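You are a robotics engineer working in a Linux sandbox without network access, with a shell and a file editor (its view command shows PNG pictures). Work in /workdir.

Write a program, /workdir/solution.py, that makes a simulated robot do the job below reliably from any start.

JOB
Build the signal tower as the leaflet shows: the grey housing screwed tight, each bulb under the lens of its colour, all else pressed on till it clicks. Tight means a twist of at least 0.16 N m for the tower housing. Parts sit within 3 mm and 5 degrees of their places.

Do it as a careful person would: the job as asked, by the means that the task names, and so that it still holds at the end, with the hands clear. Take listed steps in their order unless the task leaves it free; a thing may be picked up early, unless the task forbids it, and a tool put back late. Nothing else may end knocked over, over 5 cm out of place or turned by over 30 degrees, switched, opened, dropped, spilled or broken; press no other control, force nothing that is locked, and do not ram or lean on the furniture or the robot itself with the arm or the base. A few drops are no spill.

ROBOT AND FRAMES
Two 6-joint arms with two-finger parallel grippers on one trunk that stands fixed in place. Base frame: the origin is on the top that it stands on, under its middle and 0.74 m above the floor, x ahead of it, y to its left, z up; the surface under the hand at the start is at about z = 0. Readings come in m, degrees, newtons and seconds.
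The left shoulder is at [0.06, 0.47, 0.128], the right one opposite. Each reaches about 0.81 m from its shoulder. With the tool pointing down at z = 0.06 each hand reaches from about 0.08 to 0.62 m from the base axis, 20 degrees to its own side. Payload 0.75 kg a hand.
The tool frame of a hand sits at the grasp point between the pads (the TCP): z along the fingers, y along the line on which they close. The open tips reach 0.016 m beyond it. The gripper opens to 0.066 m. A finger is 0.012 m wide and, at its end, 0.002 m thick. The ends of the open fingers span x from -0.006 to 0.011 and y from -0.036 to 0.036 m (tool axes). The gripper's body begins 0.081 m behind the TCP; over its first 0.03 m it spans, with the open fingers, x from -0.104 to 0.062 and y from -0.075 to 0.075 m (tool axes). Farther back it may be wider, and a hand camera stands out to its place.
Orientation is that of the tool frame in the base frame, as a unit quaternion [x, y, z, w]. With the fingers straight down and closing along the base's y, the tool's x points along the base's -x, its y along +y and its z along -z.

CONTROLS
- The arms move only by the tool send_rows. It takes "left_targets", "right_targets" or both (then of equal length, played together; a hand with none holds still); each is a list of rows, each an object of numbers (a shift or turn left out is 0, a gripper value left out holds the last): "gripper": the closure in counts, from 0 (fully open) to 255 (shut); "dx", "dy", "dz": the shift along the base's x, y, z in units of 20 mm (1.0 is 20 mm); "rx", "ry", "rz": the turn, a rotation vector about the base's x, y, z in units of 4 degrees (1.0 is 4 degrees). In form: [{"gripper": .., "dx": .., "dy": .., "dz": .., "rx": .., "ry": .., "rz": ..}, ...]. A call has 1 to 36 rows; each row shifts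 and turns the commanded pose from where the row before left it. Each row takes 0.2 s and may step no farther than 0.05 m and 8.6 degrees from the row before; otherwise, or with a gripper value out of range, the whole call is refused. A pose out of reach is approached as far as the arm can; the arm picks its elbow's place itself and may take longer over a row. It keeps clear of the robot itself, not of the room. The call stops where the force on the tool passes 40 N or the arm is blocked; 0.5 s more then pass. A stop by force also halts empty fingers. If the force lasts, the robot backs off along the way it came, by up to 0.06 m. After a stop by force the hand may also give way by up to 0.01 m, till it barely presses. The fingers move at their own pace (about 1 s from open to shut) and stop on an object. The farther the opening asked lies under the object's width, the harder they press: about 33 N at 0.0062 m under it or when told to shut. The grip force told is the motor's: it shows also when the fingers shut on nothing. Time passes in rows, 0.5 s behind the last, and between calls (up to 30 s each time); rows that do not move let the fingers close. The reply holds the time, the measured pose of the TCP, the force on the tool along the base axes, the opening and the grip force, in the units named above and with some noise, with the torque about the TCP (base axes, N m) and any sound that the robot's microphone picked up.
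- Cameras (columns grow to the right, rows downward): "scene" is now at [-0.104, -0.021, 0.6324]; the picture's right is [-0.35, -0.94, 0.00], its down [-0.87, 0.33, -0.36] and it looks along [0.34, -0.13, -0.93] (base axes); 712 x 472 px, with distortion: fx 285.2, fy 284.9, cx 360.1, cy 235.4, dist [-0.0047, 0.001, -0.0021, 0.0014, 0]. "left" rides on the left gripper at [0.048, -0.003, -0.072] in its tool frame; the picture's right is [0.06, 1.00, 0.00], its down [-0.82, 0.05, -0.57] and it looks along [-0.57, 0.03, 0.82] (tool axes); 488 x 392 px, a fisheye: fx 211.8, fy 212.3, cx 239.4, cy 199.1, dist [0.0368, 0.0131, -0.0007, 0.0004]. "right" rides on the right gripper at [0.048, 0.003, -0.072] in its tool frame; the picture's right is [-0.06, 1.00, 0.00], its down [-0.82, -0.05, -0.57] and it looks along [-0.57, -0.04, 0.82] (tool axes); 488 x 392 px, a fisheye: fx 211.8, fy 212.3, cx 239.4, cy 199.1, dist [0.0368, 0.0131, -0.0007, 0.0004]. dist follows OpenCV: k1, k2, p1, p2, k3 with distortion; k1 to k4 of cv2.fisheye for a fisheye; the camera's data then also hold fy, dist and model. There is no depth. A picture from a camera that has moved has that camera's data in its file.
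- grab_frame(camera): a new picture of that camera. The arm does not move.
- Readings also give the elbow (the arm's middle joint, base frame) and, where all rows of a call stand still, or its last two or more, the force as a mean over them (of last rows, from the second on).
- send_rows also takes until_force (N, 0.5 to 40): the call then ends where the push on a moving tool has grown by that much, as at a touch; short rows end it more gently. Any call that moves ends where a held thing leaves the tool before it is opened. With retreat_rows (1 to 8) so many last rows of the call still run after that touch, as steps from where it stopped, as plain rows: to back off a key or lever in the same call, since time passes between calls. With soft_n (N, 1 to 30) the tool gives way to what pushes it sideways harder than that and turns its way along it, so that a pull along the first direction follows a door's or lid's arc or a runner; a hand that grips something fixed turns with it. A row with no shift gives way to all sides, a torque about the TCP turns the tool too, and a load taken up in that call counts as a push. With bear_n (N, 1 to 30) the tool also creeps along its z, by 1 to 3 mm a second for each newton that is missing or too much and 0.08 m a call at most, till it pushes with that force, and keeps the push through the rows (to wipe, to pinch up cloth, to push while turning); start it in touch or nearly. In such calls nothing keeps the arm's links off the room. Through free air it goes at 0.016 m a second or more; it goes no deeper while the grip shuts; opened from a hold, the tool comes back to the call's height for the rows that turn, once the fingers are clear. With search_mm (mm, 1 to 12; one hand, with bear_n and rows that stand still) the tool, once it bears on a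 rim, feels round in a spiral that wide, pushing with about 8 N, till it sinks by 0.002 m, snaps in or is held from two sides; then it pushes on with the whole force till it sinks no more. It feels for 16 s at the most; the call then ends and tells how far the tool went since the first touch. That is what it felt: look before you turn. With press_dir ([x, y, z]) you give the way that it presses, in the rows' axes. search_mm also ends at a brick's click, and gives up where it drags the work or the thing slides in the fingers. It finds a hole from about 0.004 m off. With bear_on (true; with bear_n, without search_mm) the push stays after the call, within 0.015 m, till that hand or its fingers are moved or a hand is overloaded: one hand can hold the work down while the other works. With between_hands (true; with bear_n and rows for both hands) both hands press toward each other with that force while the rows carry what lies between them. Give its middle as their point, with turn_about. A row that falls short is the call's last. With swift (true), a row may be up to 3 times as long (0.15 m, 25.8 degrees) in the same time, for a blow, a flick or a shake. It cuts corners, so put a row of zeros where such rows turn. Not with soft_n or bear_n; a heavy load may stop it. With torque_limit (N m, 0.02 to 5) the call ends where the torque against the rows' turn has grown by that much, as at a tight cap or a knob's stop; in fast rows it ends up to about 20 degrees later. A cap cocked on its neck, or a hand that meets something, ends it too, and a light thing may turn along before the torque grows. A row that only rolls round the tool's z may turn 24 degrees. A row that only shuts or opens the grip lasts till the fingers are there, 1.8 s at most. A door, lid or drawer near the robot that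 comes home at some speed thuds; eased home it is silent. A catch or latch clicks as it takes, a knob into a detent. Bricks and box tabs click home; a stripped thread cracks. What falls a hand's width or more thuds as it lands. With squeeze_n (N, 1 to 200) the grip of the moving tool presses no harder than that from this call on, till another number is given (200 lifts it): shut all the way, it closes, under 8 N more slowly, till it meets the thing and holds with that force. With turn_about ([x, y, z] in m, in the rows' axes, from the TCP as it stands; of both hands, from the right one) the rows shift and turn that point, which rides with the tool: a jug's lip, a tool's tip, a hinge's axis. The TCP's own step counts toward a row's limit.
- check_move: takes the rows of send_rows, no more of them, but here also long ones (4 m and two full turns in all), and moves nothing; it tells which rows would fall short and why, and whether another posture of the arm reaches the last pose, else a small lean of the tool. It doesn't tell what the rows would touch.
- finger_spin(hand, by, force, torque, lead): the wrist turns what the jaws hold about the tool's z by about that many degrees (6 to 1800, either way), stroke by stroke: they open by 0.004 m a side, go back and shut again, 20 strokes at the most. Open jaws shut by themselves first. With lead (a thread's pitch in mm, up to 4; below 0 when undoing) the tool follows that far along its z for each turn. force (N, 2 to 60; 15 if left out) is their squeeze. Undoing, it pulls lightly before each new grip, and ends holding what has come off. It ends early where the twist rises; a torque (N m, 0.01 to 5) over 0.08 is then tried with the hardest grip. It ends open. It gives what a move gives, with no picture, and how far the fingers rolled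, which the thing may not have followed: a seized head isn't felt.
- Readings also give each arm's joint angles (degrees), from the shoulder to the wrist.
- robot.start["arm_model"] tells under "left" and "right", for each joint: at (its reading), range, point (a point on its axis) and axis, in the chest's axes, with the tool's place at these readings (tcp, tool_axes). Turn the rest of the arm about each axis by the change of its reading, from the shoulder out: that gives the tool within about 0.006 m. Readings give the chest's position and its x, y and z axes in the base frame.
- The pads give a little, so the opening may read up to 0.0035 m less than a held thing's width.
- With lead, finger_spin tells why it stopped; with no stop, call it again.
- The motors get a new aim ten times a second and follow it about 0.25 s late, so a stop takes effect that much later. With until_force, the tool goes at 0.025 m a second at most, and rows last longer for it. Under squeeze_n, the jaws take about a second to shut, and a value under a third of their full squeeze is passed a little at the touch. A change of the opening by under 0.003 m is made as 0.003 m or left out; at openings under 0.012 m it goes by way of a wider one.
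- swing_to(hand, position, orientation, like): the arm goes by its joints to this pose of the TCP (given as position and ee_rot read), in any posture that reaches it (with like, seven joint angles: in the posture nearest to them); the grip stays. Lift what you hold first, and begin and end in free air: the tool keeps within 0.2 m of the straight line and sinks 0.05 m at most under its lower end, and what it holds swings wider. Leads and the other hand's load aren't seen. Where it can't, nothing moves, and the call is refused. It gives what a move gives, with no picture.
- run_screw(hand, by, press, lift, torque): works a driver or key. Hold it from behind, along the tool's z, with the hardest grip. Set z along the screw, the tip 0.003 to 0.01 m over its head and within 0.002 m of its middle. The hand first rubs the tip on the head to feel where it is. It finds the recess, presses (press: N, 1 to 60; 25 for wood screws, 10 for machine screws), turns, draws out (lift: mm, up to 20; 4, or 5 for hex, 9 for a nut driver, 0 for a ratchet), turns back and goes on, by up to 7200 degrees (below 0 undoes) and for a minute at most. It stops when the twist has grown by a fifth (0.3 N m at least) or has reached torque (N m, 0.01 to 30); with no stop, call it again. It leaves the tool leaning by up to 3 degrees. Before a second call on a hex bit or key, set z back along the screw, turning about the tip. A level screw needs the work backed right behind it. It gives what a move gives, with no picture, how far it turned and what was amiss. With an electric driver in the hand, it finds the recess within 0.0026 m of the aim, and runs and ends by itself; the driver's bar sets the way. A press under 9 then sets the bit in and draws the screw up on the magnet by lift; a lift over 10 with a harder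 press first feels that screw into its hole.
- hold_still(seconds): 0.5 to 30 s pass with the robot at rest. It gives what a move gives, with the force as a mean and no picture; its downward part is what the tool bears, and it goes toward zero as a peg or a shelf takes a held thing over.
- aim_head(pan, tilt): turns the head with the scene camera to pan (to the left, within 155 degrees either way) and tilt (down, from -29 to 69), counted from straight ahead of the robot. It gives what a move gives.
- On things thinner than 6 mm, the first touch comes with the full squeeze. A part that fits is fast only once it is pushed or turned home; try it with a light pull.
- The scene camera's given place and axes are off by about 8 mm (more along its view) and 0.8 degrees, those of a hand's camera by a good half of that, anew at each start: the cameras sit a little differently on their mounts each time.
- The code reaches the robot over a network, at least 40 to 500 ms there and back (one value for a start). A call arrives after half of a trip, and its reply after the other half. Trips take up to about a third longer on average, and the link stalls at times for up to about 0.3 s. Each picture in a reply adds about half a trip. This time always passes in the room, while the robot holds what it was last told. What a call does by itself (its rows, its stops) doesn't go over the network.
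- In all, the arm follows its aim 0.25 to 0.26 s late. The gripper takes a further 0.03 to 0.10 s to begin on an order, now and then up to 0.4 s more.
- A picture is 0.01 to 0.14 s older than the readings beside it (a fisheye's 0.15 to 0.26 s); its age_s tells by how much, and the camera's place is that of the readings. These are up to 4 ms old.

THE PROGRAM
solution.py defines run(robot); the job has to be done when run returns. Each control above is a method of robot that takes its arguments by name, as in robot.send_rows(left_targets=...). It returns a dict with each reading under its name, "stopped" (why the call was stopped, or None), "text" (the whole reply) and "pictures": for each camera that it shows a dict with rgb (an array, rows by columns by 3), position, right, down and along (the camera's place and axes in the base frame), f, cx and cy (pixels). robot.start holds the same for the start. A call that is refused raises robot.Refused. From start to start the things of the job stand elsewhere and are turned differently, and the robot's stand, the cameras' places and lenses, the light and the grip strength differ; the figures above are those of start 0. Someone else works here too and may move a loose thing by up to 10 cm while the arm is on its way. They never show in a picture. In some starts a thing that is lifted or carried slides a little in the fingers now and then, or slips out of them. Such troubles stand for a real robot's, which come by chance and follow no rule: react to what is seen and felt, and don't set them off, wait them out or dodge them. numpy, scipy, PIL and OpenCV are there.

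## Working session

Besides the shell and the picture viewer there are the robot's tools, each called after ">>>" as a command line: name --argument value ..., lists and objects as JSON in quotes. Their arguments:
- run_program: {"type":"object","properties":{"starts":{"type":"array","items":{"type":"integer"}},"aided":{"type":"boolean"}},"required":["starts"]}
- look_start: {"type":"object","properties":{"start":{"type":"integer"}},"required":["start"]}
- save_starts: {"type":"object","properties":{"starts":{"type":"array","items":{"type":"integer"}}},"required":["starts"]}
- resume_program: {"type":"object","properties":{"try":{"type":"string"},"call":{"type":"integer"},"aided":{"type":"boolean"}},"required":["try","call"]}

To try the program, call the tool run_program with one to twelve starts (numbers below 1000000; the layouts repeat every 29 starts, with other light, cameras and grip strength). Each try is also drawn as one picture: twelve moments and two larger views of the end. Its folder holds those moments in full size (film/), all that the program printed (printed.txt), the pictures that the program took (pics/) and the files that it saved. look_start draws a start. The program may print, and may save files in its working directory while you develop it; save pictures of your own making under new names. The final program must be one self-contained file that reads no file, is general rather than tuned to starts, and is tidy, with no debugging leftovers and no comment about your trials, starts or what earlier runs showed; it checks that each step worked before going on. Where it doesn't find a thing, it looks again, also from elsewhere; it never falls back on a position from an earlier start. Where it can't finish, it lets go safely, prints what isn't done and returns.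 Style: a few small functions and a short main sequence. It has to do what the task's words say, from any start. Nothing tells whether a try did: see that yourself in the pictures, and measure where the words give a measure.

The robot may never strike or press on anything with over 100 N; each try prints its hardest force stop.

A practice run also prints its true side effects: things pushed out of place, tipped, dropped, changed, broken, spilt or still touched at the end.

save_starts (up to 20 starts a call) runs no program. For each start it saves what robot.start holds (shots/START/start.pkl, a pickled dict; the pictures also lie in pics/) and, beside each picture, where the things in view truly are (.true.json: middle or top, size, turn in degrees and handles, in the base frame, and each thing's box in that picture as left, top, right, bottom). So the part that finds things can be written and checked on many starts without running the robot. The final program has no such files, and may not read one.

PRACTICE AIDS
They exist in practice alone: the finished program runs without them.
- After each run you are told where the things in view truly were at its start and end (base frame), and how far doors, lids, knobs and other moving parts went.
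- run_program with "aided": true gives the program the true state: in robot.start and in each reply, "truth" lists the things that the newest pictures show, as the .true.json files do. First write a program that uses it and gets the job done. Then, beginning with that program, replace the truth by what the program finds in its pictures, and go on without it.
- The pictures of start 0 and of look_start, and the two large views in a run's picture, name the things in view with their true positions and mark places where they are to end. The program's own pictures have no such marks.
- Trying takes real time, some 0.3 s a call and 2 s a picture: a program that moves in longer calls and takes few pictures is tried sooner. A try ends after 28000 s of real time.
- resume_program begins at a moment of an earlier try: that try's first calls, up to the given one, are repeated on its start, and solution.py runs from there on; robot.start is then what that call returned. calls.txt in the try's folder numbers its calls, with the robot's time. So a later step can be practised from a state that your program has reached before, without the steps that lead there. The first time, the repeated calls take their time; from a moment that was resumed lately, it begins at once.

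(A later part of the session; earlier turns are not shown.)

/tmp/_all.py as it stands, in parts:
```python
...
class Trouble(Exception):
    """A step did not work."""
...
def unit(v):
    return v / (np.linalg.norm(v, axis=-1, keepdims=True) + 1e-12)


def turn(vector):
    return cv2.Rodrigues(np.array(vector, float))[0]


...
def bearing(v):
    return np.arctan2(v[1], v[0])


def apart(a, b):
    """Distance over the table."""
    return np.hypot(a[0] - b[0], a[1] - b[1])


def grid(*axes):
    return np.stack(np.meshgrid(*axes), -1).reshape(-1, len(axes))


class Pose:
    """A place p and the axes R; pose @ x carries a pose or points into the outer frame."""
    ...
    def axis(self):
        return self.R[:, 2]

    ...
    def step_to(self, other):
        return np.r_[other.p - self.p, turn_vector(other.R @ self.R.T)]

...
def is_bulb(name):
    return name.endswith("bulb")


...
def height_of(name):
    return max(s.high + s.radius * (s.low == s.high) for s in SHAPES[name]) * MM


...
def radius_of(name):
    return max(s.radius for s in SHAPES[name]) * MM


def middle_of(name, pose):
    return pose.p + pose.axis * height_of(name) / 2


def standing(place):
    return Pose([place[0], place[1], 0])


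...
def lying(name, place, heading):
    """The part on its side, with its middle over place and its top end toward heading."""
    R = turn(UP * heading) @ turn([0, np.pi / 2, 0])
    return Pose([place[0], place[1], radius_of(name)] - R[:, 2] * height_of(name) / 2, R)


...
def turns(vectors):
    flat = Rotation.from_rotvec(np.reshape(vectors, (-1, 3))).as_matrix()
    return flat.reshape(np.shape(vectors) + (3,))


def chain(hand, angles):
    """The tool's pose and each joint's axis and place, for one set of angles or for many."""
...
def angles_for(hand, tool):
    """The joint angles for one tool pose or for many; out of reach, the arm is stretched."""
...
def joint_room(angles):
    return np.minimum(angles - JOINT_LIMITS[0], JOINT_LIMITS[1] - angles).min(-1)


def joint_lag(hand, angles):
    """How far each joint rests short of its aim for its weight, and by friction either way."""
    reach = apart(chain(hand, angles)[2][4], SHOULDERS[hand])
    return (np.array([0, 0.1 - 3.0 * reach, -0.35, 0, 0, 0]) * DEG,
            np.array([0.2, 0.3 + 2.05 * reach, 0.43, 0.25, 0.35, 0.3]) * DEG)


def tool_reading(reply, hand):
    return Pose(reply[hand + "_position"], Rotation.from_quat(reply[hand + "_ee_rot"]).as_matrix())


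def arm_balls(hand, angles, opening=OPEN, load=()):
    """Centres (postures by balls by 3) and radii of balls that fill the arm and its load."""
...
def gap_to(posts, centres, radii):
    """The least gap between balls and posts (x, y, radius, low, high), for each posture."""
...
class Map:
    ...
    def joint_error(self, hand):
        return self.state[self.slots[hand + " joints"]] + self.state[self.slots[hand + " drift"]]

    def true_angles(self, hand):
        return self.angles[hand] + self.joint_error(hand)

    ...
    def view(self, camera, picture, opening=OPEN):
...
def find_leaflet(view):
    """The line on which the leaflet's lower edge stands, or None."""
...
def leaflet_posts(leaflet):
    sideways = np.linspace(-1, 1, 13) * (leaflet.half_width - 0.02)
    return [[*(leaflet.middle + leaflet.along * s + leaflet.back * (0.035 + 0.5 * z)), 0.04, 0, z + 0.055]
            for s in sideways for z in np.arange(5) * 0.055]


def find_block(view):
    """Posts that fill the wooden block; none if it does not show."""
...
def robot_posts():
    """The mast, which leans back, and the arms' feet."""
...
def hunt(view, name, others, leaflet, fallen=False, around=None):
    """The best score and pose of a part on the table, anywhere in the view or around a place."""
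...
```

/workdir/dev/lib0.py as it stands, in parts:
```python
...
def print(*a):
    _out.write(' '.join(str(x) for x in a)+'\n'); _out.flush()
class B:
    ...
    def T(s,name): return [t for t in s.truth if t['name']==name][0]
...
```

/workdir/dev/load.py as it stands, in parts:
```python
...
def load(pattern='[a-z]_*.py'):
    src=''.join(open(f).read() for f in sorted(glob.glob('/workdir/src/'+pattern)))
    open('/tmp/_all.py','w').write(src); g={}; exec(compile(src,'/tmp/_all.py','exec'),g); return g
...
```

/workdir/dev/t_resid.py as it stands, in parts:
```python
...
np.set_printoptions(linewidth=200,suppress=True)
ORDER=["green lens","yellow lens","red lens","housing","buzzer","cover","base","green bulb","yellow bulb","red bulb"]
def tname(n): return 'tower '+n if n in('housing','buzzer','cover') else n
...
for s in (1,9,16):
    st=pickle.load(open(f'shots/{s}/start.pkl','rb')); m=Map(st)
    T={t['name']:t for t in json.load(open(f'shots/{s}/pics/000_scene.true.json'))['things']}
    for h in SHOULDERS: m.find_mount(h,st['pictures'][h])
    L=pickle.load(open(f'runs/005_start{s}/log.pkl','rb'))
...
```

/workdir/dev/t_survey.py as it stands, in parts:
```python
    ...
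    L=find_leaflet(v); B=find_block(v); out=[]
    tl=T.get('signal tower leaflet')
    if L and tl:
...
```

```bash
cd /workdir; cat > src/f_plan.py <<'E'


# ---------------------------------------------------------------- planning

GRIP = np.array([3, 0, 11]) * MM
FINGER_TIP = np.array([[8, 0, 16.2], [-1.5, 0, 15.5]]) * MM
GRIP_HEIGHTS = {"housing": 0.028, "lens": 0.025, "buzzer": 0.015, "cover": 0.0095, "bulb": 0.019}
SLANTS = np.array([0, 15, -15, 30, -30, 45, -45, 52, -52, 58, -58, 70, -70, 90, -90, 128, -128, 180])
AZIMUTHS = turns(np.arange(0, 360, 15)[:, None] * DEG * UP)
HOVER = 0.075

Option = namedtuple("Option", "cost tool")
Plan = namedtuple("Plan", "cost hand slant take leave stage")


def kind_of(name):
    return name.split()[-1]


def opening_for(name):
    return min(OPEN, 2 * radius_of(name) + 0.024)


def grip_pose(name, slant):
    """A part in the tool frame, its axis slanted from the fingers by so many degrees."""
    R = turn([0, np.pi - slant * DEG, 0])
    middle = GRIP * [0.2, 1, 1] if name == "housing" and slant == 0 else GRIP
    return Pose(middle - R[:, 2] * GRIP_HEIGHTS[kind_of(name)], R)


def off_table(tool):
    """Raises a tool pose till the fingertips clear the table."""
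    return tool.moved(UP * max(0, 0.0015 - (tool @ FINGER_TIP)[:, 2].min()))


def part_post(name, pose):
    middle, upright = middle_of(name, pose), abs(pose.axis[2]) > 0.9
    radius = radius_of(name) if upright else np.hypot(radius_of(name), height_of(name) / 2)
    if name == "base":
        return [*middle[:2], 0.03, 0, height_of(name)]
    return [*middle[:2], radius, 0, middle[2] + (height_of(name) / 2 if upright else radius_of(name))]


def lift_over_seat(name):
    """How far over its seat a part is clear of the tower, and of a bulb on it."""
    return 0.052 if kind_of(name) == "lens" else 0.03


def look_shift(name, R, slant):
    """From the seat to where the camera sees the tower past the part in the hand."""
    back = -unit(R[..., 0] * [1, 1, 0]) * np.clip(0.055 + 0.0009 * np.asarray(slant), 0.01, 0.055)[..., None]
    return back + UP * lift_over_seat(name)


def clearance(hand, angles, posts, opening, load=()):
    centres, radii = arm_balls(hand, angles, opening, load)
    low, high = centres.min((0, 1)) - 0.1, centres.max((0, 1)) + 0.1
    near = (posts[:, :2] + posts[:, 2:3] > low[:2]).all(1) & (posts[:, :2] - posts[:, 2:3] < high[:2]).all(1)
    over_table = (centres[..., 2] - radii)[:, radii > 0.012].min(1)
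    return np.minimum(gap_to(posts[near], centres, radii), over_table + 0.01)


def awkwardness(hand, tools, shifts, posts, opening):
    """A cost for each tool pose with its shifted stations; infinite where one is out of bounds."""
    angles = np.array([angles_for(hand, Pose(tools.p + shift, tools.R)) for shift in shifts])
    room = joint_room(angles).min(0)
    usable = (room > 0) & (np.ptp(angles, axis=0).max(-1) < 70 * DEG)
    gap = np.zeros(len(room))
    if usable.any():
        gaps = clearance(hand, angles[:, usable].reshape(-1, 6), posts, opening)
        gap[usable] = gaps.reshape(len(shifts), -1).min(0)
    cost = 3 * np.clip(1 - gap / 0.03, 0, 1) ** 2 + np.clip(1 - room / (15 * DEG), 0, 1) ** 2
    cost += 0.1 * abs(angles[0][:, [3, 5]]).sum(-1)
    return np.where(usable & (gap > 0.003), cost, np.inf), angles[0]


def options(hand, name, pose, posts, on_tower=False, near=None):
    """For each slant, the best tool pose in which this hand holds the part at pose."""
    grips = [grip_pose(name, slant).inv for slant in SLANTS]
    R = np.concatenate([pose.R @ AZIMUTHS @ grip.R for grip in grips])
    p = np.concatenate([pose.p + pose.R @ AZIMUTHS @ grip.p for grip in grips])
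    fit = (R[:, 2, 2] < -0.5) & (abs(R[:, 2, 1]) < 0.1)
    tools, slants = Pose(p[fit], R[fit]), np.repeat(SLANTS, len(AZIMUTHS))[fit]
    if not fit.any():
        return {}
    shifts = [0, UP * HOVER]
    if on_tower:
        shifts = [0, UP * lift_over_seat(name), look_shift(name, tools.R, slants)]
    cost, angles = awkwardness(hand, tools, shifts, posts, opening_for(name))
    cost += 0.6 * (1 - tools.R[:, 2, 2] ** 2)
    if near is not None:
        cost += 0.1 * abs(angles - near).max(-1)
    order = [k for k in np.argsort(-cost) if np.isfinite(cost[k])]
    return {slants[k]: Option(cost[k], Pose(tools.p[k], tools.R[k])) for k in order}


def screw_sector(hand, tool, posts):
    """The widest range of the last joint in which the hand turns freely at this pose."""
    angles = np.tile(angles_for(hand, tool), (67, 1))
    angles[:, 5] = np.linspace(-165, 165, 67) * DEG
    free = (clearance(hand, angles, posts, OPEN) > 0.006) & (joint_room(angles) > 0)
    edges = np.flatnonzero(np.diff(np.r_[0, free, 0])).reshape(-1, 2)
    first, last = max(edges, key=np.ptp, default=(0, 1))
    return angles[first], angles[last - 1]


def screw_options(hand, seat, posts):
    """The housing is held straight, at the start of the longest stroke."""
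    first, last = screw_sector(hand, seat @ grip_pose("housing", 0).inv, posts)
    tool, stroke = chain(hand, first)[0], last[5] - first[5]
    shifts = [0, UP * lift_over_seat("housing")]
    cost = awkwardness(hand, Pose([tool.p], [tool.R]), shifts, posts, OPEN)[0][0]
    if stroke < 40 * DEG or not np.isfinite(cost):
        return {}
    return {0: Option(min(cost, 1) + 2 * max(0, np.pi / stroke - 1), tool)}


def best_pair(takes, leaves, stage=None):
    """The cheapest hand and slant that serve at both ends; each is a dict of options by hand."""
    plans = [Plan(take.cost + leaves[hand][slant].cost, hand, slant, take.tool, leaves[hand][slant].tool, stage)
             for hand in takes for slant, take in takes[hand].items() if slant in leaves[hand]]
    return min(plans, key=lambda plan: plan.cost, default=Plan(np.inf, *[None] * 5))


def free_spots(posts, count):
    """Spots well apart from each other and from all things, where a part may be put down."""
    spots = grid(np.arange(0.14, 0.43, 0.02), np.arange(-0.34, 0.35, 0.02), [0.01])
    gaps = gap_to(posts, spots[:, None], 0)
    merit = np.minimum(gaps, 0.11) - 0.1 * abs(spots[:, 1])
    chosen = []
    for k in np.argsort(-merit):
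        if gaps[k] > 0.05 and all(apart(spots[k], spot) > 0.07 for spot in chosen):
            chosen.append(spots[k])
    return chosen[:count]


def plan_move(name, pose, seat, posts, off_tower, angles):
    """How to bring a part to its seat: at once, or by way of a better pose on the table."""
    takes = {hand: options(hand, name, pose, posts[hand], near=angles[hand]) for hand in posts}
    seats = {hand: screw_options(hand, seat, off_tower[hand]) if name == "housing"
             else options(hand, name, seat, off_tower[hand], True) for hand in posts}
    best = best_pair(takes, seats)
    for spot in free_spots(posts["left"], 10):
        stages = [standing(spot)]
        if is_bulb(name) or pose.axis[2] < -0.7:
            stages = [lying(name, spot, heading) for heading in np.arange(0, 360, 30) * DEG]
        for stage in stages:
            if best.cost < 3.2:
                return best
            there = {hand: options(hand, name, stage, posts[hand]) for hand in posts}
            first = best_pair(takes, there, stage)
            cost = first.cost + best_pair(there, seats).cost + 1.5
            best = min(best, first._replace(cost=cost), key=lambda plan: plan.cost)
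    return best


def between(corners, step):
    legs = [np.linspace(a, b, int(abs(b - a).max() / step) + 2) for a, b in zip(corners, corners[1:])]
    return np.vstack(legs)


def route(hand, start, goal, posts, opening, load):
    """Corners of a clear way through the joints' space, or None."""
    def gap(corners):
        return clearance(hand, between(corners, 4 * DEG), posts, opening, load).min()

    needed = min(0.03, gap([start, start]), gap([goal, goal])) - 0.004
    if gap([start, goal]) > needed:
        return [goal]
    random, ways = np.random.default_rng(0), []
    for size in np.linspace(0.3, 1.6, 400):
        shares = np.sort(random.uniform(-0.2, 1.2, (2, 1)), axis=0).clip(0, 1)
        detour = (random.normal(size=(2, 6)) * [8, 6, 12, 10, 12, 10] - [0, 16, 0, 0, 0, 0]) * DEG * size
        vias = np.clip(start + shares * (goal - start) + detour, *JOINT_LIMITS)
        if gap([vias[0], vias[0]]) > needed and gap([start, *vias, goal]) > needed:
            ways.append([*vias, goal])
            if len(ways) == 3:
                break
    return min(ways, key=lambda way: len(between([start, *way], DEG)), default=None)
E
cat > src/g_arm.py <<'E'


# ---------------------------------------------------------------- moving an arm

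ROW_KEYS = ("dx", "dy", "dz", "rx", "ry", "rz")
ROW_UNITS = np.array([0.02] * 3 + [4 * DEG] * 3)


def rows_for(step, most=8.4 * DEG):
    count = int(max(np.linalg.norm(step[:3]) / 0.048, np.linalg.norm(step[3:]) / most)) + 1
    return [dict(zip(ROW_KEYS, (step / count / ROW_UNITS).tolist())) for _ in range(count)]


def paced(hand, start, goal):
    """Joint angles from start to goal, a row apart, slower at both ends."""
    fine = np.linspace(start, goal, 40)
    tools = chain(hand, fine)[0]
    turned = Rotation.from_matrix(tools.R[1:] @ np.swapaxes(tools.R[:-1], 1, 2)).magnitude()
    rows = np.maximum(np.linalg.norm(np.diff(tools.p, axis=0), axis=1) / 0.034, turned / (7.8 * DEG))
    rows = np.r_[0, np.cumsum(rows + 1e-9)]
    marks = [rows[-1]]
    if rows[-1] > 1.2:
        marks = [*np.linspace(0.5, rows[-1] - 0.6, int(rows[-1] - 1.1) + 2), rows[-1] - 0.15, rows[-1]]
    elif rows[-1] > 0.15:
        marks = [0.75 * rows[-1], rows[-1]]
    return start + np.interp(marks, rows, np.linspace(0, 1, 40))[:, None] * (goal - start)


class Arm:
    """Drives one arm to true poses, making up for the map's joint errors, its sag and friction."""

    def __init__(self, robot, world, hand):
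        self.robot, self.world, self.hand, self.reply = robot, world, hand, robot.start
        self.trim = np.zeros((2, 6))
        self.sounds = ""
        self.resync()

    def reading(self, name):
        return np.array(self.reply[f"{self.hand}_{name}"])

    @property
    def tool(self):
        return self.world.tool(self.hand)

    @property
    def angles(self):
        return self.world.true_angles(self.hand)

    @property
    def opening(self):
        return float(self.reading("gripper_width"))

    def resync(self):
        angles = self.world.angles[self.hand]
        self.command = chain(self.hand, angles + joint_lag(self.hand, angles)[0])[0]

    def send(self, rows, **options):
        """Plays rows; gives why they were stopped, if they were."""
        for first in range(0, len(rows), 36):
            self.reply = self.robot.send_rows(**{self.hand + "_targets": rows[first:first + 36]}, **options)
            self.world.angles[self.hand] = angles_for(self.hand, tool_reading(self.reply, self.hand))
            self.sounds += self.reply["text"]
            if self.reply["stopped"]:
                self.resync()
                return self.reply["stopped"]
        return None

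    def rows_to(self, aims):
        """Rows that carry the command through the given joint aims."""
        rows = []
        for aim in aims:
            pose = chain(self.hand, aim - self.world.joint_error(self.hand))[0]
            rows += rows_for(self.command.step_to(pose))
            self.command = pose
        return rows

    def aim(self, angles, way):
        """The aim that brings the joints to these angles, each moving that way (-1 to 1)."""
        sag, friction = joint_lag(self.hand, angles)
        return angles + sag + way * (friction + np.where(way > 0, *self.trim))

    def follow(self, corners, opening=None):
        """Moves through corners in free air and leaves the joints at ease."""
        aims, at = [], self.angles
        for corner in corners:
            way = np.clip((corner - at) / (0.05 * DEG), -1, 1)
            aims += [self.aim(angles, way) for angles in paced(self.hand, at, corner)]
            at = corner
        rows = self.rows_to([*aims, aims[-1], self.aim(at, np.zeros(6))])
        if opening is not None:
            rows[0]["gripper"] = 255 * (1 - opening / OPEN)
        stopped = self.send(rows)
        short = at - self.angles
        if stopped or abs(short).max() > 2.5 * DEG:
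            self.resync()
            raise Trouble(stopped or f"the {self.hand} arm fell short")
        for side, moved in enumerate([way == 1, way == -1]):
            self.trim[side] = np.clip(self.trim[side] + 0.5 * moved * way * short, -0.3 * DEG, 0.3 * DEG)

    def move(self, tool, opening=None):
        self.follow([angles_for(self.hand, tool)], opening)

    def settle(self, tool, within=0.6 * MM):
        for _ in range(4):
            self.move(tool)
            miss = self.tool.step_to(tool)
            if np.linalg.norm(miss[:3]) < within and np.linalg.norm(miss[3:]) < 0.6 * DEG:
                return

    def rise(self, height, opening=None):
        self.move(self.tool.moved(UP * height), opening)

    def grip(self, opening, squeeze=200):
        return self.send([{"gripper": 255 * (1 - opening / OPEN)}], squeeze_n=squeeze)
E
cat > dev/t_plan.py <<'E'
import sys; sys.path.insert(0,'dev'); from load import *
import numpy as np,time,os
g=load('[a-f]_*.py'); globals().update(g)
ORDER=["green lens","yellow lens","red lens","housing","buzzer","cover","base","green bulb","yellow bulb","red bulb"]
def tname(n): return 'tower '+n if n in('housing','buzzer','cover') else n
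def layout(s):
    st=pickle.load(open(f'shots/{s}/start.pkl','rb')); m=Map(st); v=m.view('scene',st['pictures']['scene']); T={}
    for c in ('left','right','scene'): T.update({t['name']:t for t in json.load(open(f'shots/{s}/pics/000_{c}.true.json'))['things']})
    L=find_leaflet(v); found=[]
    for n in ORDER:
        sc,p=hunt(v,n,found,L)
        if sc>0.6: found.append((n,p))
    F=dict(found); off=np.median([T[tname(n)]['centre'][:2]-middle_of(n,p)[:2] for n,p in found if tname(n) in T],axis=0)
    P={'base':standing(F['base'].p[:2]+off)}
    for n in ORDER:
        if tname(n) in T:
            t=T[tname(n)]
            P[n]=lying(n,t['centre'],bearing(F[n].axis) if n in F else 0) if is_bulb(n) else standing(t['centre'])
    t=T.get('signal tower leaflet'); fixed=robot_posts()+[[b[0]+off[0],b[1]+off[1],*b[2:]] for b in find_block(v)]
    if t:
        a=(t['yaw']+90)*DEG; back=np.array([np.cos(a),np.sin(a)]); fixed+=leaflet_posts(Leaflet(np.array(t['centre'][:2])-back*0.096,np.array([-back[1],back[0]]),back,0.21))
    return {n:(p.p,p.R) for n,p in P.items()},fixed
if not os.path.exists('dev/layouts.pkl'): pickle.dump([layout(s) for s in range(29)],open('dev/layouts.pkl','wb'))
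LAY=pickle.load(open('dev/layouts.pkl','rb'))
SEATS={"housing":22,"green bulb":60.3,"green lens":62,"yellow bulb":100.3,"yellow lens":102,"red bulb":140.3,"red lens":142,"buzzer":182,"cover":208}
PARK=np.array([0,-25,110,0,95,0])*DEG
for s in eval(sys.argv[1]):
    P,fixed=LAY[s]; P={n:Pose(*v) for n,v in P.items()}; tower=['base']; out=[]; t0=time.time()
    fixed=robot_posts()+fixed[len(fixed)-70:] if len(fixed)>70 else fixed
    for n,z in SEATS.items():
        seat=Pose([*P['base'].p[:2],z*MM])
        for k in range(3):
            if n not in P: out.append(n+' ?'); break
            posts=np.array(fixed+[part_post(a,p) for a,p in P.items() if a!=n]); off=np.array(fixed+[part_post(a,p) for a,p in P.items() if a!=n and a not in tower])
            pl=plan_move(n,P[n],seat,{h:posts for h in SHOULDERS},{h:off for h in SHOULDERS},{h:PARK for h in SHOULDERS})
            if not np.isfinite(pl.cost): out.append('**%s FAIL**'%n); break
            out.append('%s%d%s%s'%(pl.hand[0],pl.slant,'(%.0f)'%pl.cost if pl.cost>3.2 and not pl.stage else '','>' if pl.stage else ''))
            if not pl.stage: break
            P[n]=pl.stage
        P[n]=seat; tower.append(n)
    print(s,np.round(P['base'].p[:2],2),' '.join(out).replace('> ','>'),'%.0fs'%(time.time()-t0))
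E
python3 dev/t_plan.py "range(29)"
```

```text
0 [ 0.17 -0.05] **housing FAIL** **green bulb FAIL** **green lens FAIL** **yellow bulb FAIL** **yellow lens FAIL** **red bulb FAIL** **red lens FAIL** **buzzer FAIL** **cover FAIL** 2s
1 [ 0.27 -0.  ] **housing FAIL** **green bulb FAIL** **green lens FAIL** **yellow bulb FAIL** **yellow lens FAIL** **red bulb FAIL** **red lens FAIL** **buzzer FAIL** **cover FAIL** 2s
2 [0.12 0.1 ] **housing FAIL** **green bulb FAIL** **green lens FAIL** **yellow bulb FAIL** **yellow lens FAIL** **red bulb FAIL** **red lens FAIL** **buzzer FAIL** **cover FAIL** 2s
3 [ 0.27 -0.  ] **housing FAIL** **green bulb FAIL** **green lens FAIL** **yellow bulb FAIL** **yellow lens FAIL** **red bulb FAIL** **red lens FAIL** **buzzer FAIL** **cover FAIL** 2s
4 [0.22 0.05] **housing FAIL** **green bulb FAIL** **green lens FAIL** **yellow bulb FAIL** **yellow lens FAIL** **red bulb FAIL** **red lens FAIL** **buzzer FAIL** **cover FAIL** 2s
5 [0.17 0.1 ] **housing FAIL** **green bulb FAIL** **green lens FAIL** **yellow bulb FAIL** **yellow lens FAIL** **red bulb FAIL** **red lens FAIL** **buzzer FAIL** **cover FAIL** 2s
6 [0.22 0.15] **housing FAIL** **green bulb FAIL** **green lens FAIL** **yellow bulb FAIL** **yellow lens FAIL** **red bulb FAIL** **red lens FAIL** **buzzer FAIL** **cover FAIL** 2s
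7 [0.27 0.  ] **housing FAIL** **green bulb FAIL** **green lens FAIL** **yellow bulb FAIL** **yellow lens FAIL** **red bulb FAIL** **red lens FAIL** **buzzer FAIL** **cover FAIL** 2s
8 [ 0.07 -0.05] **housing FAIL** **green bulb FAIL** **green lens FAIL** **yellow bulb FAIL** **yellow lens FAIL** **red bulb FAIL** **red lens FAIL** **buzzer FAIL** **cover FAIL** 2s
9 [ 0.22 -0.05] **housing FAIL** **green bulb FAIL** **green lens FAIL** **yellow bulb FAIL** **yellow lens FAIL** **red bulb FAIL** **red lens FAIL** **buzzer FAIL** **cover FAIL** 2s
10 [ 0.27 -0.  ] **housing FAIL** **green bulb FAIL** **green lens FAIL** **yellow bulb FAIL** **yellow lens FAIL** **red bulb FAIL** **red lens FAIL** **buzzer FAIL** **cover FAIL** 2s
11 [0.22 0.05] **housing FAIL** **green bulb FAIL** **green lens FAIL** **yellow bulb FAIL** **yellow lens FAIL** **red bulb FAIL** **red lens FAIL** **buzzer FAIL** **cover FAIL** 2s
12 [0.17 0.05] **housing FAIL** **green bulb FAIL** **green lens FAIL** **yellow bulb FAIL** **yellow lens FAIL** **red bulb FAIL** **red lens FAIL** **buzzer FAIL** **cover FAIL** 2s
13 [0.22 0.15] **housing FAIL** **green bulb FAIL** **green lens FAIL** **yellow bulb FAIL** **yellow lens FAIL** **red bulb FAIL** **red lens FAIL** **buzzer FAIL** **cover FAIL** 2s
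14 [0.17 0.1 ] **housing FAIL** **green bulb FAIL** **green lens FAIL** **yellow bulb FAIL** **yellow lens FAIL** **red bulb FAIL** **red lens FAIL** **buzzer FAIL** **cover FAIL** 2s
15 [0.12 0.05] **housing FAIL** **green bulb FAIL** **green lens FAIL** **yellow bulb FAIL** **yellow lens FAIL** **red bulb FAIL** **red lens FAIL** **buzzer FAIL** **cover FAIL** 2s
16 [0.17 0.  ] **housing FAIL** **green bulb FAIL** **green lens FAIL** **yellow bulb FAIL** **yellow lens FAIL** **red bulb FAIL** **red lens FAIL** **buzzer FAIL** **cover FAIL** 2s
17 [0.22 0.05] **housing FAIL** **green bulb FAIL** **green lens FAIL** **yellow bulb FAIL** **yellow lens FAIL** **red bulb FAIL** **red lens FAIL** **buzzer FAIL** **cover FAIL** 2s
18 [0.22 0.15] **housing FAIL** **green bulb FAIL** **green lens FAIL** **yellow bulb FAIL** **yellow lens FAIL** **red bulb FAIL** **red lens FAIL** **buzzer FAIL** **cover FAIL** 2s
19 [0.27 0.1 ] **housing FAIL** **green bulb FAIL** **green lens FAIL** **yellow bulb FAIL** **yellow lens FAIL** **red bulb FAIL** **red lens FAIL** **buzzer FAIL** **cover FAIL** 2s
20 [ 0.17 -0.1 ] **housing FAIL** **green bulb FAIL** **green lens FAIL** **yellow bulb FAIL** **yellow lens FAIL** **red bulb FAIL** **red lens FAIL** **buzzer FAIL** **cover FAIL** 2s
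21 [0.17 0.01] **housing FAIL** **green bulb FAIL** **green lens FAIL** **yellow bulb FAIL** **yellow lens FAIL** **red bulb FAIL** **red lens FAIL** **buzzer FAIL** **cover FAIL** 1s
22 [0.17 0.15] **housing FAIL** **green bulb FAIL** **green lens FAIL** **yellow bulb FAIL** **yellow lens FAIL** **red bulb FAIL** **red lens FAIL** **buzzer FAIL** **cover FAIL** 2s
23 [0.27 0.1 ] **housing FAIL** **green bulb FAIL** **green lens FAIL** **yellow bulb FAIL** **yellow lens FAIL** **red bulb FAIL** **red lens FAIL** **buzzer FAIL** **cover FAIL** 2s
24 [0.27 0.1 ] **housing FAIL** **green bulb FAIL** **green lens FAIL** **yellow bulb FAIL** **yellow lens FAIL** **red bulb FAIL** **red lens FAIL** **buzzer FAIL** **cover FAIL** 2s
25 [0.17 0.1 ] **housing FAIL** **green bulb FAIL** **green lens FAIL** **yellow bulb FAIL** **yellow lens FAIL** **red bulb FAIL** **red lens FAIL** **buzzer FAIL** **cover FAIL** 2s
26 [0.12 0.1 ] **housing FAIL** **green bulb FAIL** **green lens FAIL** **yellow bulb FAIL** **yellow lens FAIL** **red bulb FAIL** **red lens FAIL** **buzzer FAIL** **cover FAIL** 2s
27 [0.12 0.05] **housing FAIL** **green bulb FAIL** **green lens FAIL** **yellow bulb FAIL** **yellow lens FAIL** **red bulb FAIL** **red lens FAIL** **buzzer FAIL** **cover FAIL** 2s
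28 [0.27 0.1 ] **housing FAIL** **green bulb FAIL** **green lens FAIL** **yellow bulb FAIL** **yellow lens FAIL** **red bulb FAIL** **red lens FAIL** **buzzer FAIL** **cover FAIL** 2s
```

```bash
cd /workdir; ls; ls src dev runs; wc -l src/*.py; cat src/a_base.py
```

```text
dev
pics
runs
shots
solution.py
src
start0
v
dev:
an1.py
an2.py
e1.py
e2.py
e3.py
e4.py
e5.py
e6.py
e7.py
fing.py
fit0.py
fit1.py
geo.py
geo2.py
kin0.py
layouts.pkl
lib0.py
load.py
mont.py
t_ekf.py
t_leaf.py
t_mount.py
t_plan.py
t_resid.py
t_stiff.py
t_survey.py
t_zoom.py

runs:
003_start21
004_start1
005_start1
005_start16
005_start9
006_start1
007_start1
008_start1
009_start1
010_start1
011_start1
012_start1
013_start1

src:
a_base.py
b_vision.py
c_kinematics.py
d_map.py
e_survey.py
f_plan.py
g_arm.py
  152 src/a_base.py
  274 src/b_vision.py
   85 src/c_kinematics.py
  193 src/d_map.py
  123 src/e_survey.py
  179 src/f_plan.py
  114 src/g_arm.py
 1120 total
"""Builds the signal tower: housing, three bulbs under their lenses, buzzer, cover.

The head camera finds the parts. Each hand camera calibrates its own arm against the fingers and
the things on the table, and then guides every grasp and every fit. Lengths are in metres and
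angles in radians, except in the tables of shapes, which are in millimetres.
"""
from collections import namedtuple
from functools import cache, cached_property

import cv2
import numpy as np
from scipy.spatial.transform import Rotation

MM = 0.001
DEG = np.pi / 180
UP = np.array([0.0, 0.0, 1.0])


class Trouble(Exception):
    """A step did not work."""


# ---------------------------------------------------------------- geometry

def unit(v):
    return v / (np.linalg.norm(v, axis=-1, keepdims=True) + 1e-12)


def turn(vector):
    return cv2.Rodrigues(np.array(vector, float))[0]


def turn_vector(matrix):
    return Rotation.from_matrix(matrix).as_rotvec()


def wrap(angle):
    return (angle + np.pi) % (2 * np.pi) - np.pi


def bearing(v):
    return np.arctan2(v[1], v[0])


def apart(a, b):
    """Distance over the table."""
    return np.hypot(a[0] - b[0], a[1] - b[1])


def grid(*axes):
    return np.stack(np.meshgrid(*axes), -1).reshape(-1, len(axes))


class Pose:
    """A place p and the axes R; pose @ x carries a pose or points into the outer frame."""

    def __init__(self, p=(0, 0, 0), R=np.eye(3)):
        self.p, self.R = np.array(p, float), np.array(R, float)

    def __matmul__(self, other):
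        if isinstance(other, Pose):
            return Pose(self @ other.p, self.R @ other.R)
        return np.asarray(other) @ self.R.T + self.p

    @property
    def inv(self):
        return Pose(-self.p @ self.R, self.R.T)

    @property
    def axis(self):
        return self.R[:, 2]

    def moved(self, shift, rotation=(0, 0, 0)):
        return Pose(self.p + shift, turn(rotation) @ self.R)

    def step_to(self, other):
        return np.r_[other.p - self.p, turn_vector(other.R @ self.R.T)]

    def toward(self, other, share):
        step = self.step_to(other) * share
        return self.moved(step[:3], step[3:])


# ---------------------------------------------------------------- the parts

# Colours are relative to that of the table top.
COLOURS = {
    "table": (1.0, 1.0, 1.0), "red": (1.15, 0.25, 0.25), "green": (0.2, 0.7, 0.3),
    "yellow": (1.3, 0.95, 0.2), "grey": (0.52, 0.48, 0.53), "black": (0.37, 0.33, 0.35),
    "brass": (0.9, 0.6, 0.25), "white": (1.45, 1.3, 1.35), "ivory": (1.16, 1.02, 1.04),
    "steel": (1.1, 1.03, 1.08), "wood": (1.45, 1.08, 0.75),
}

# A cylinder about the part's axis or about (x, y); a ball where low equals high.
Solid = namedtuple("Solid", "colour radius low high x y", defaults=(0, 0))


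def module_shape(colour):
    return [Solid(colour, 25, 0.5, 39.8), Solid("black", 21, 39.8, 44.3),
            Solid("brass", 8.85, 44.9, 45), Solid("black", 6.1, 45, 45.1)]


def bulb_shape(colour):
    return [Solid("steel", 5.3, 0, 7), Solid("white", 7.9, 7, 18.7),
            Solid(colour, 7.8, 18.7, 26.2), Solid(colour, 7.8, 26.2, 26.2)]


SHAPES = {
    "base": [Solid("steel", 40, 0, 7), Solid("steel", 11, 7, 22), Solid("steel", 6, 22, 30)]
            + [Solid("black", 4.8, 8, 11, 31 * np.cos(a), 31 * np.sin(a))
               for a in np.arange(3) * 120 * DEG],
    "housing": module_shape("grey"),
    "buzzer": [Solid("black", 24.9, 0.2, 25.7), Solid("black", 21, 25.7, 30.3)],
    "cover": [Solid("ivory", 24.7, 1.5, 15.4), Solid("white", 24.7, 15.4, 16)],
}
for _colour in ("green", "yellow", "red"):
    SHAPES[_colour + " lens"] = module_shape(_colour)
    SHAPES[_colour + " bulb"] = bulb_shape(_colour)


def is_bulb(name):
    return name.endswith("bulb")


@cache
def height_of(name):
    return max(s.high + s.radius * (s.low == s.high) for s in SHAPES[name]) * MM


@cache
def radius_of(name):
    return max(s.radius for s in SHAPES[name]) * MM


def middle_of(name, pose):
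    return pose.p + pose.axis * height_of(name) / 2


def standing(place):
    return Pose([place[0], place[1], 0])


def upside_down(name, place):
    return Pose([place[0], place[1], height_of(name)], np.diag([1.0, -1, -1]))


def lying(name, place, heading):
    """The part on its side, with its middle over place and its top end toward heading."""
    R = turn(UP * heading) @ turn([0, np.pi / 2, 0])
    return Pose([place[0], place[1], radius_of(name)] - R[:, 2] * height_of(name) / 2, R)
```

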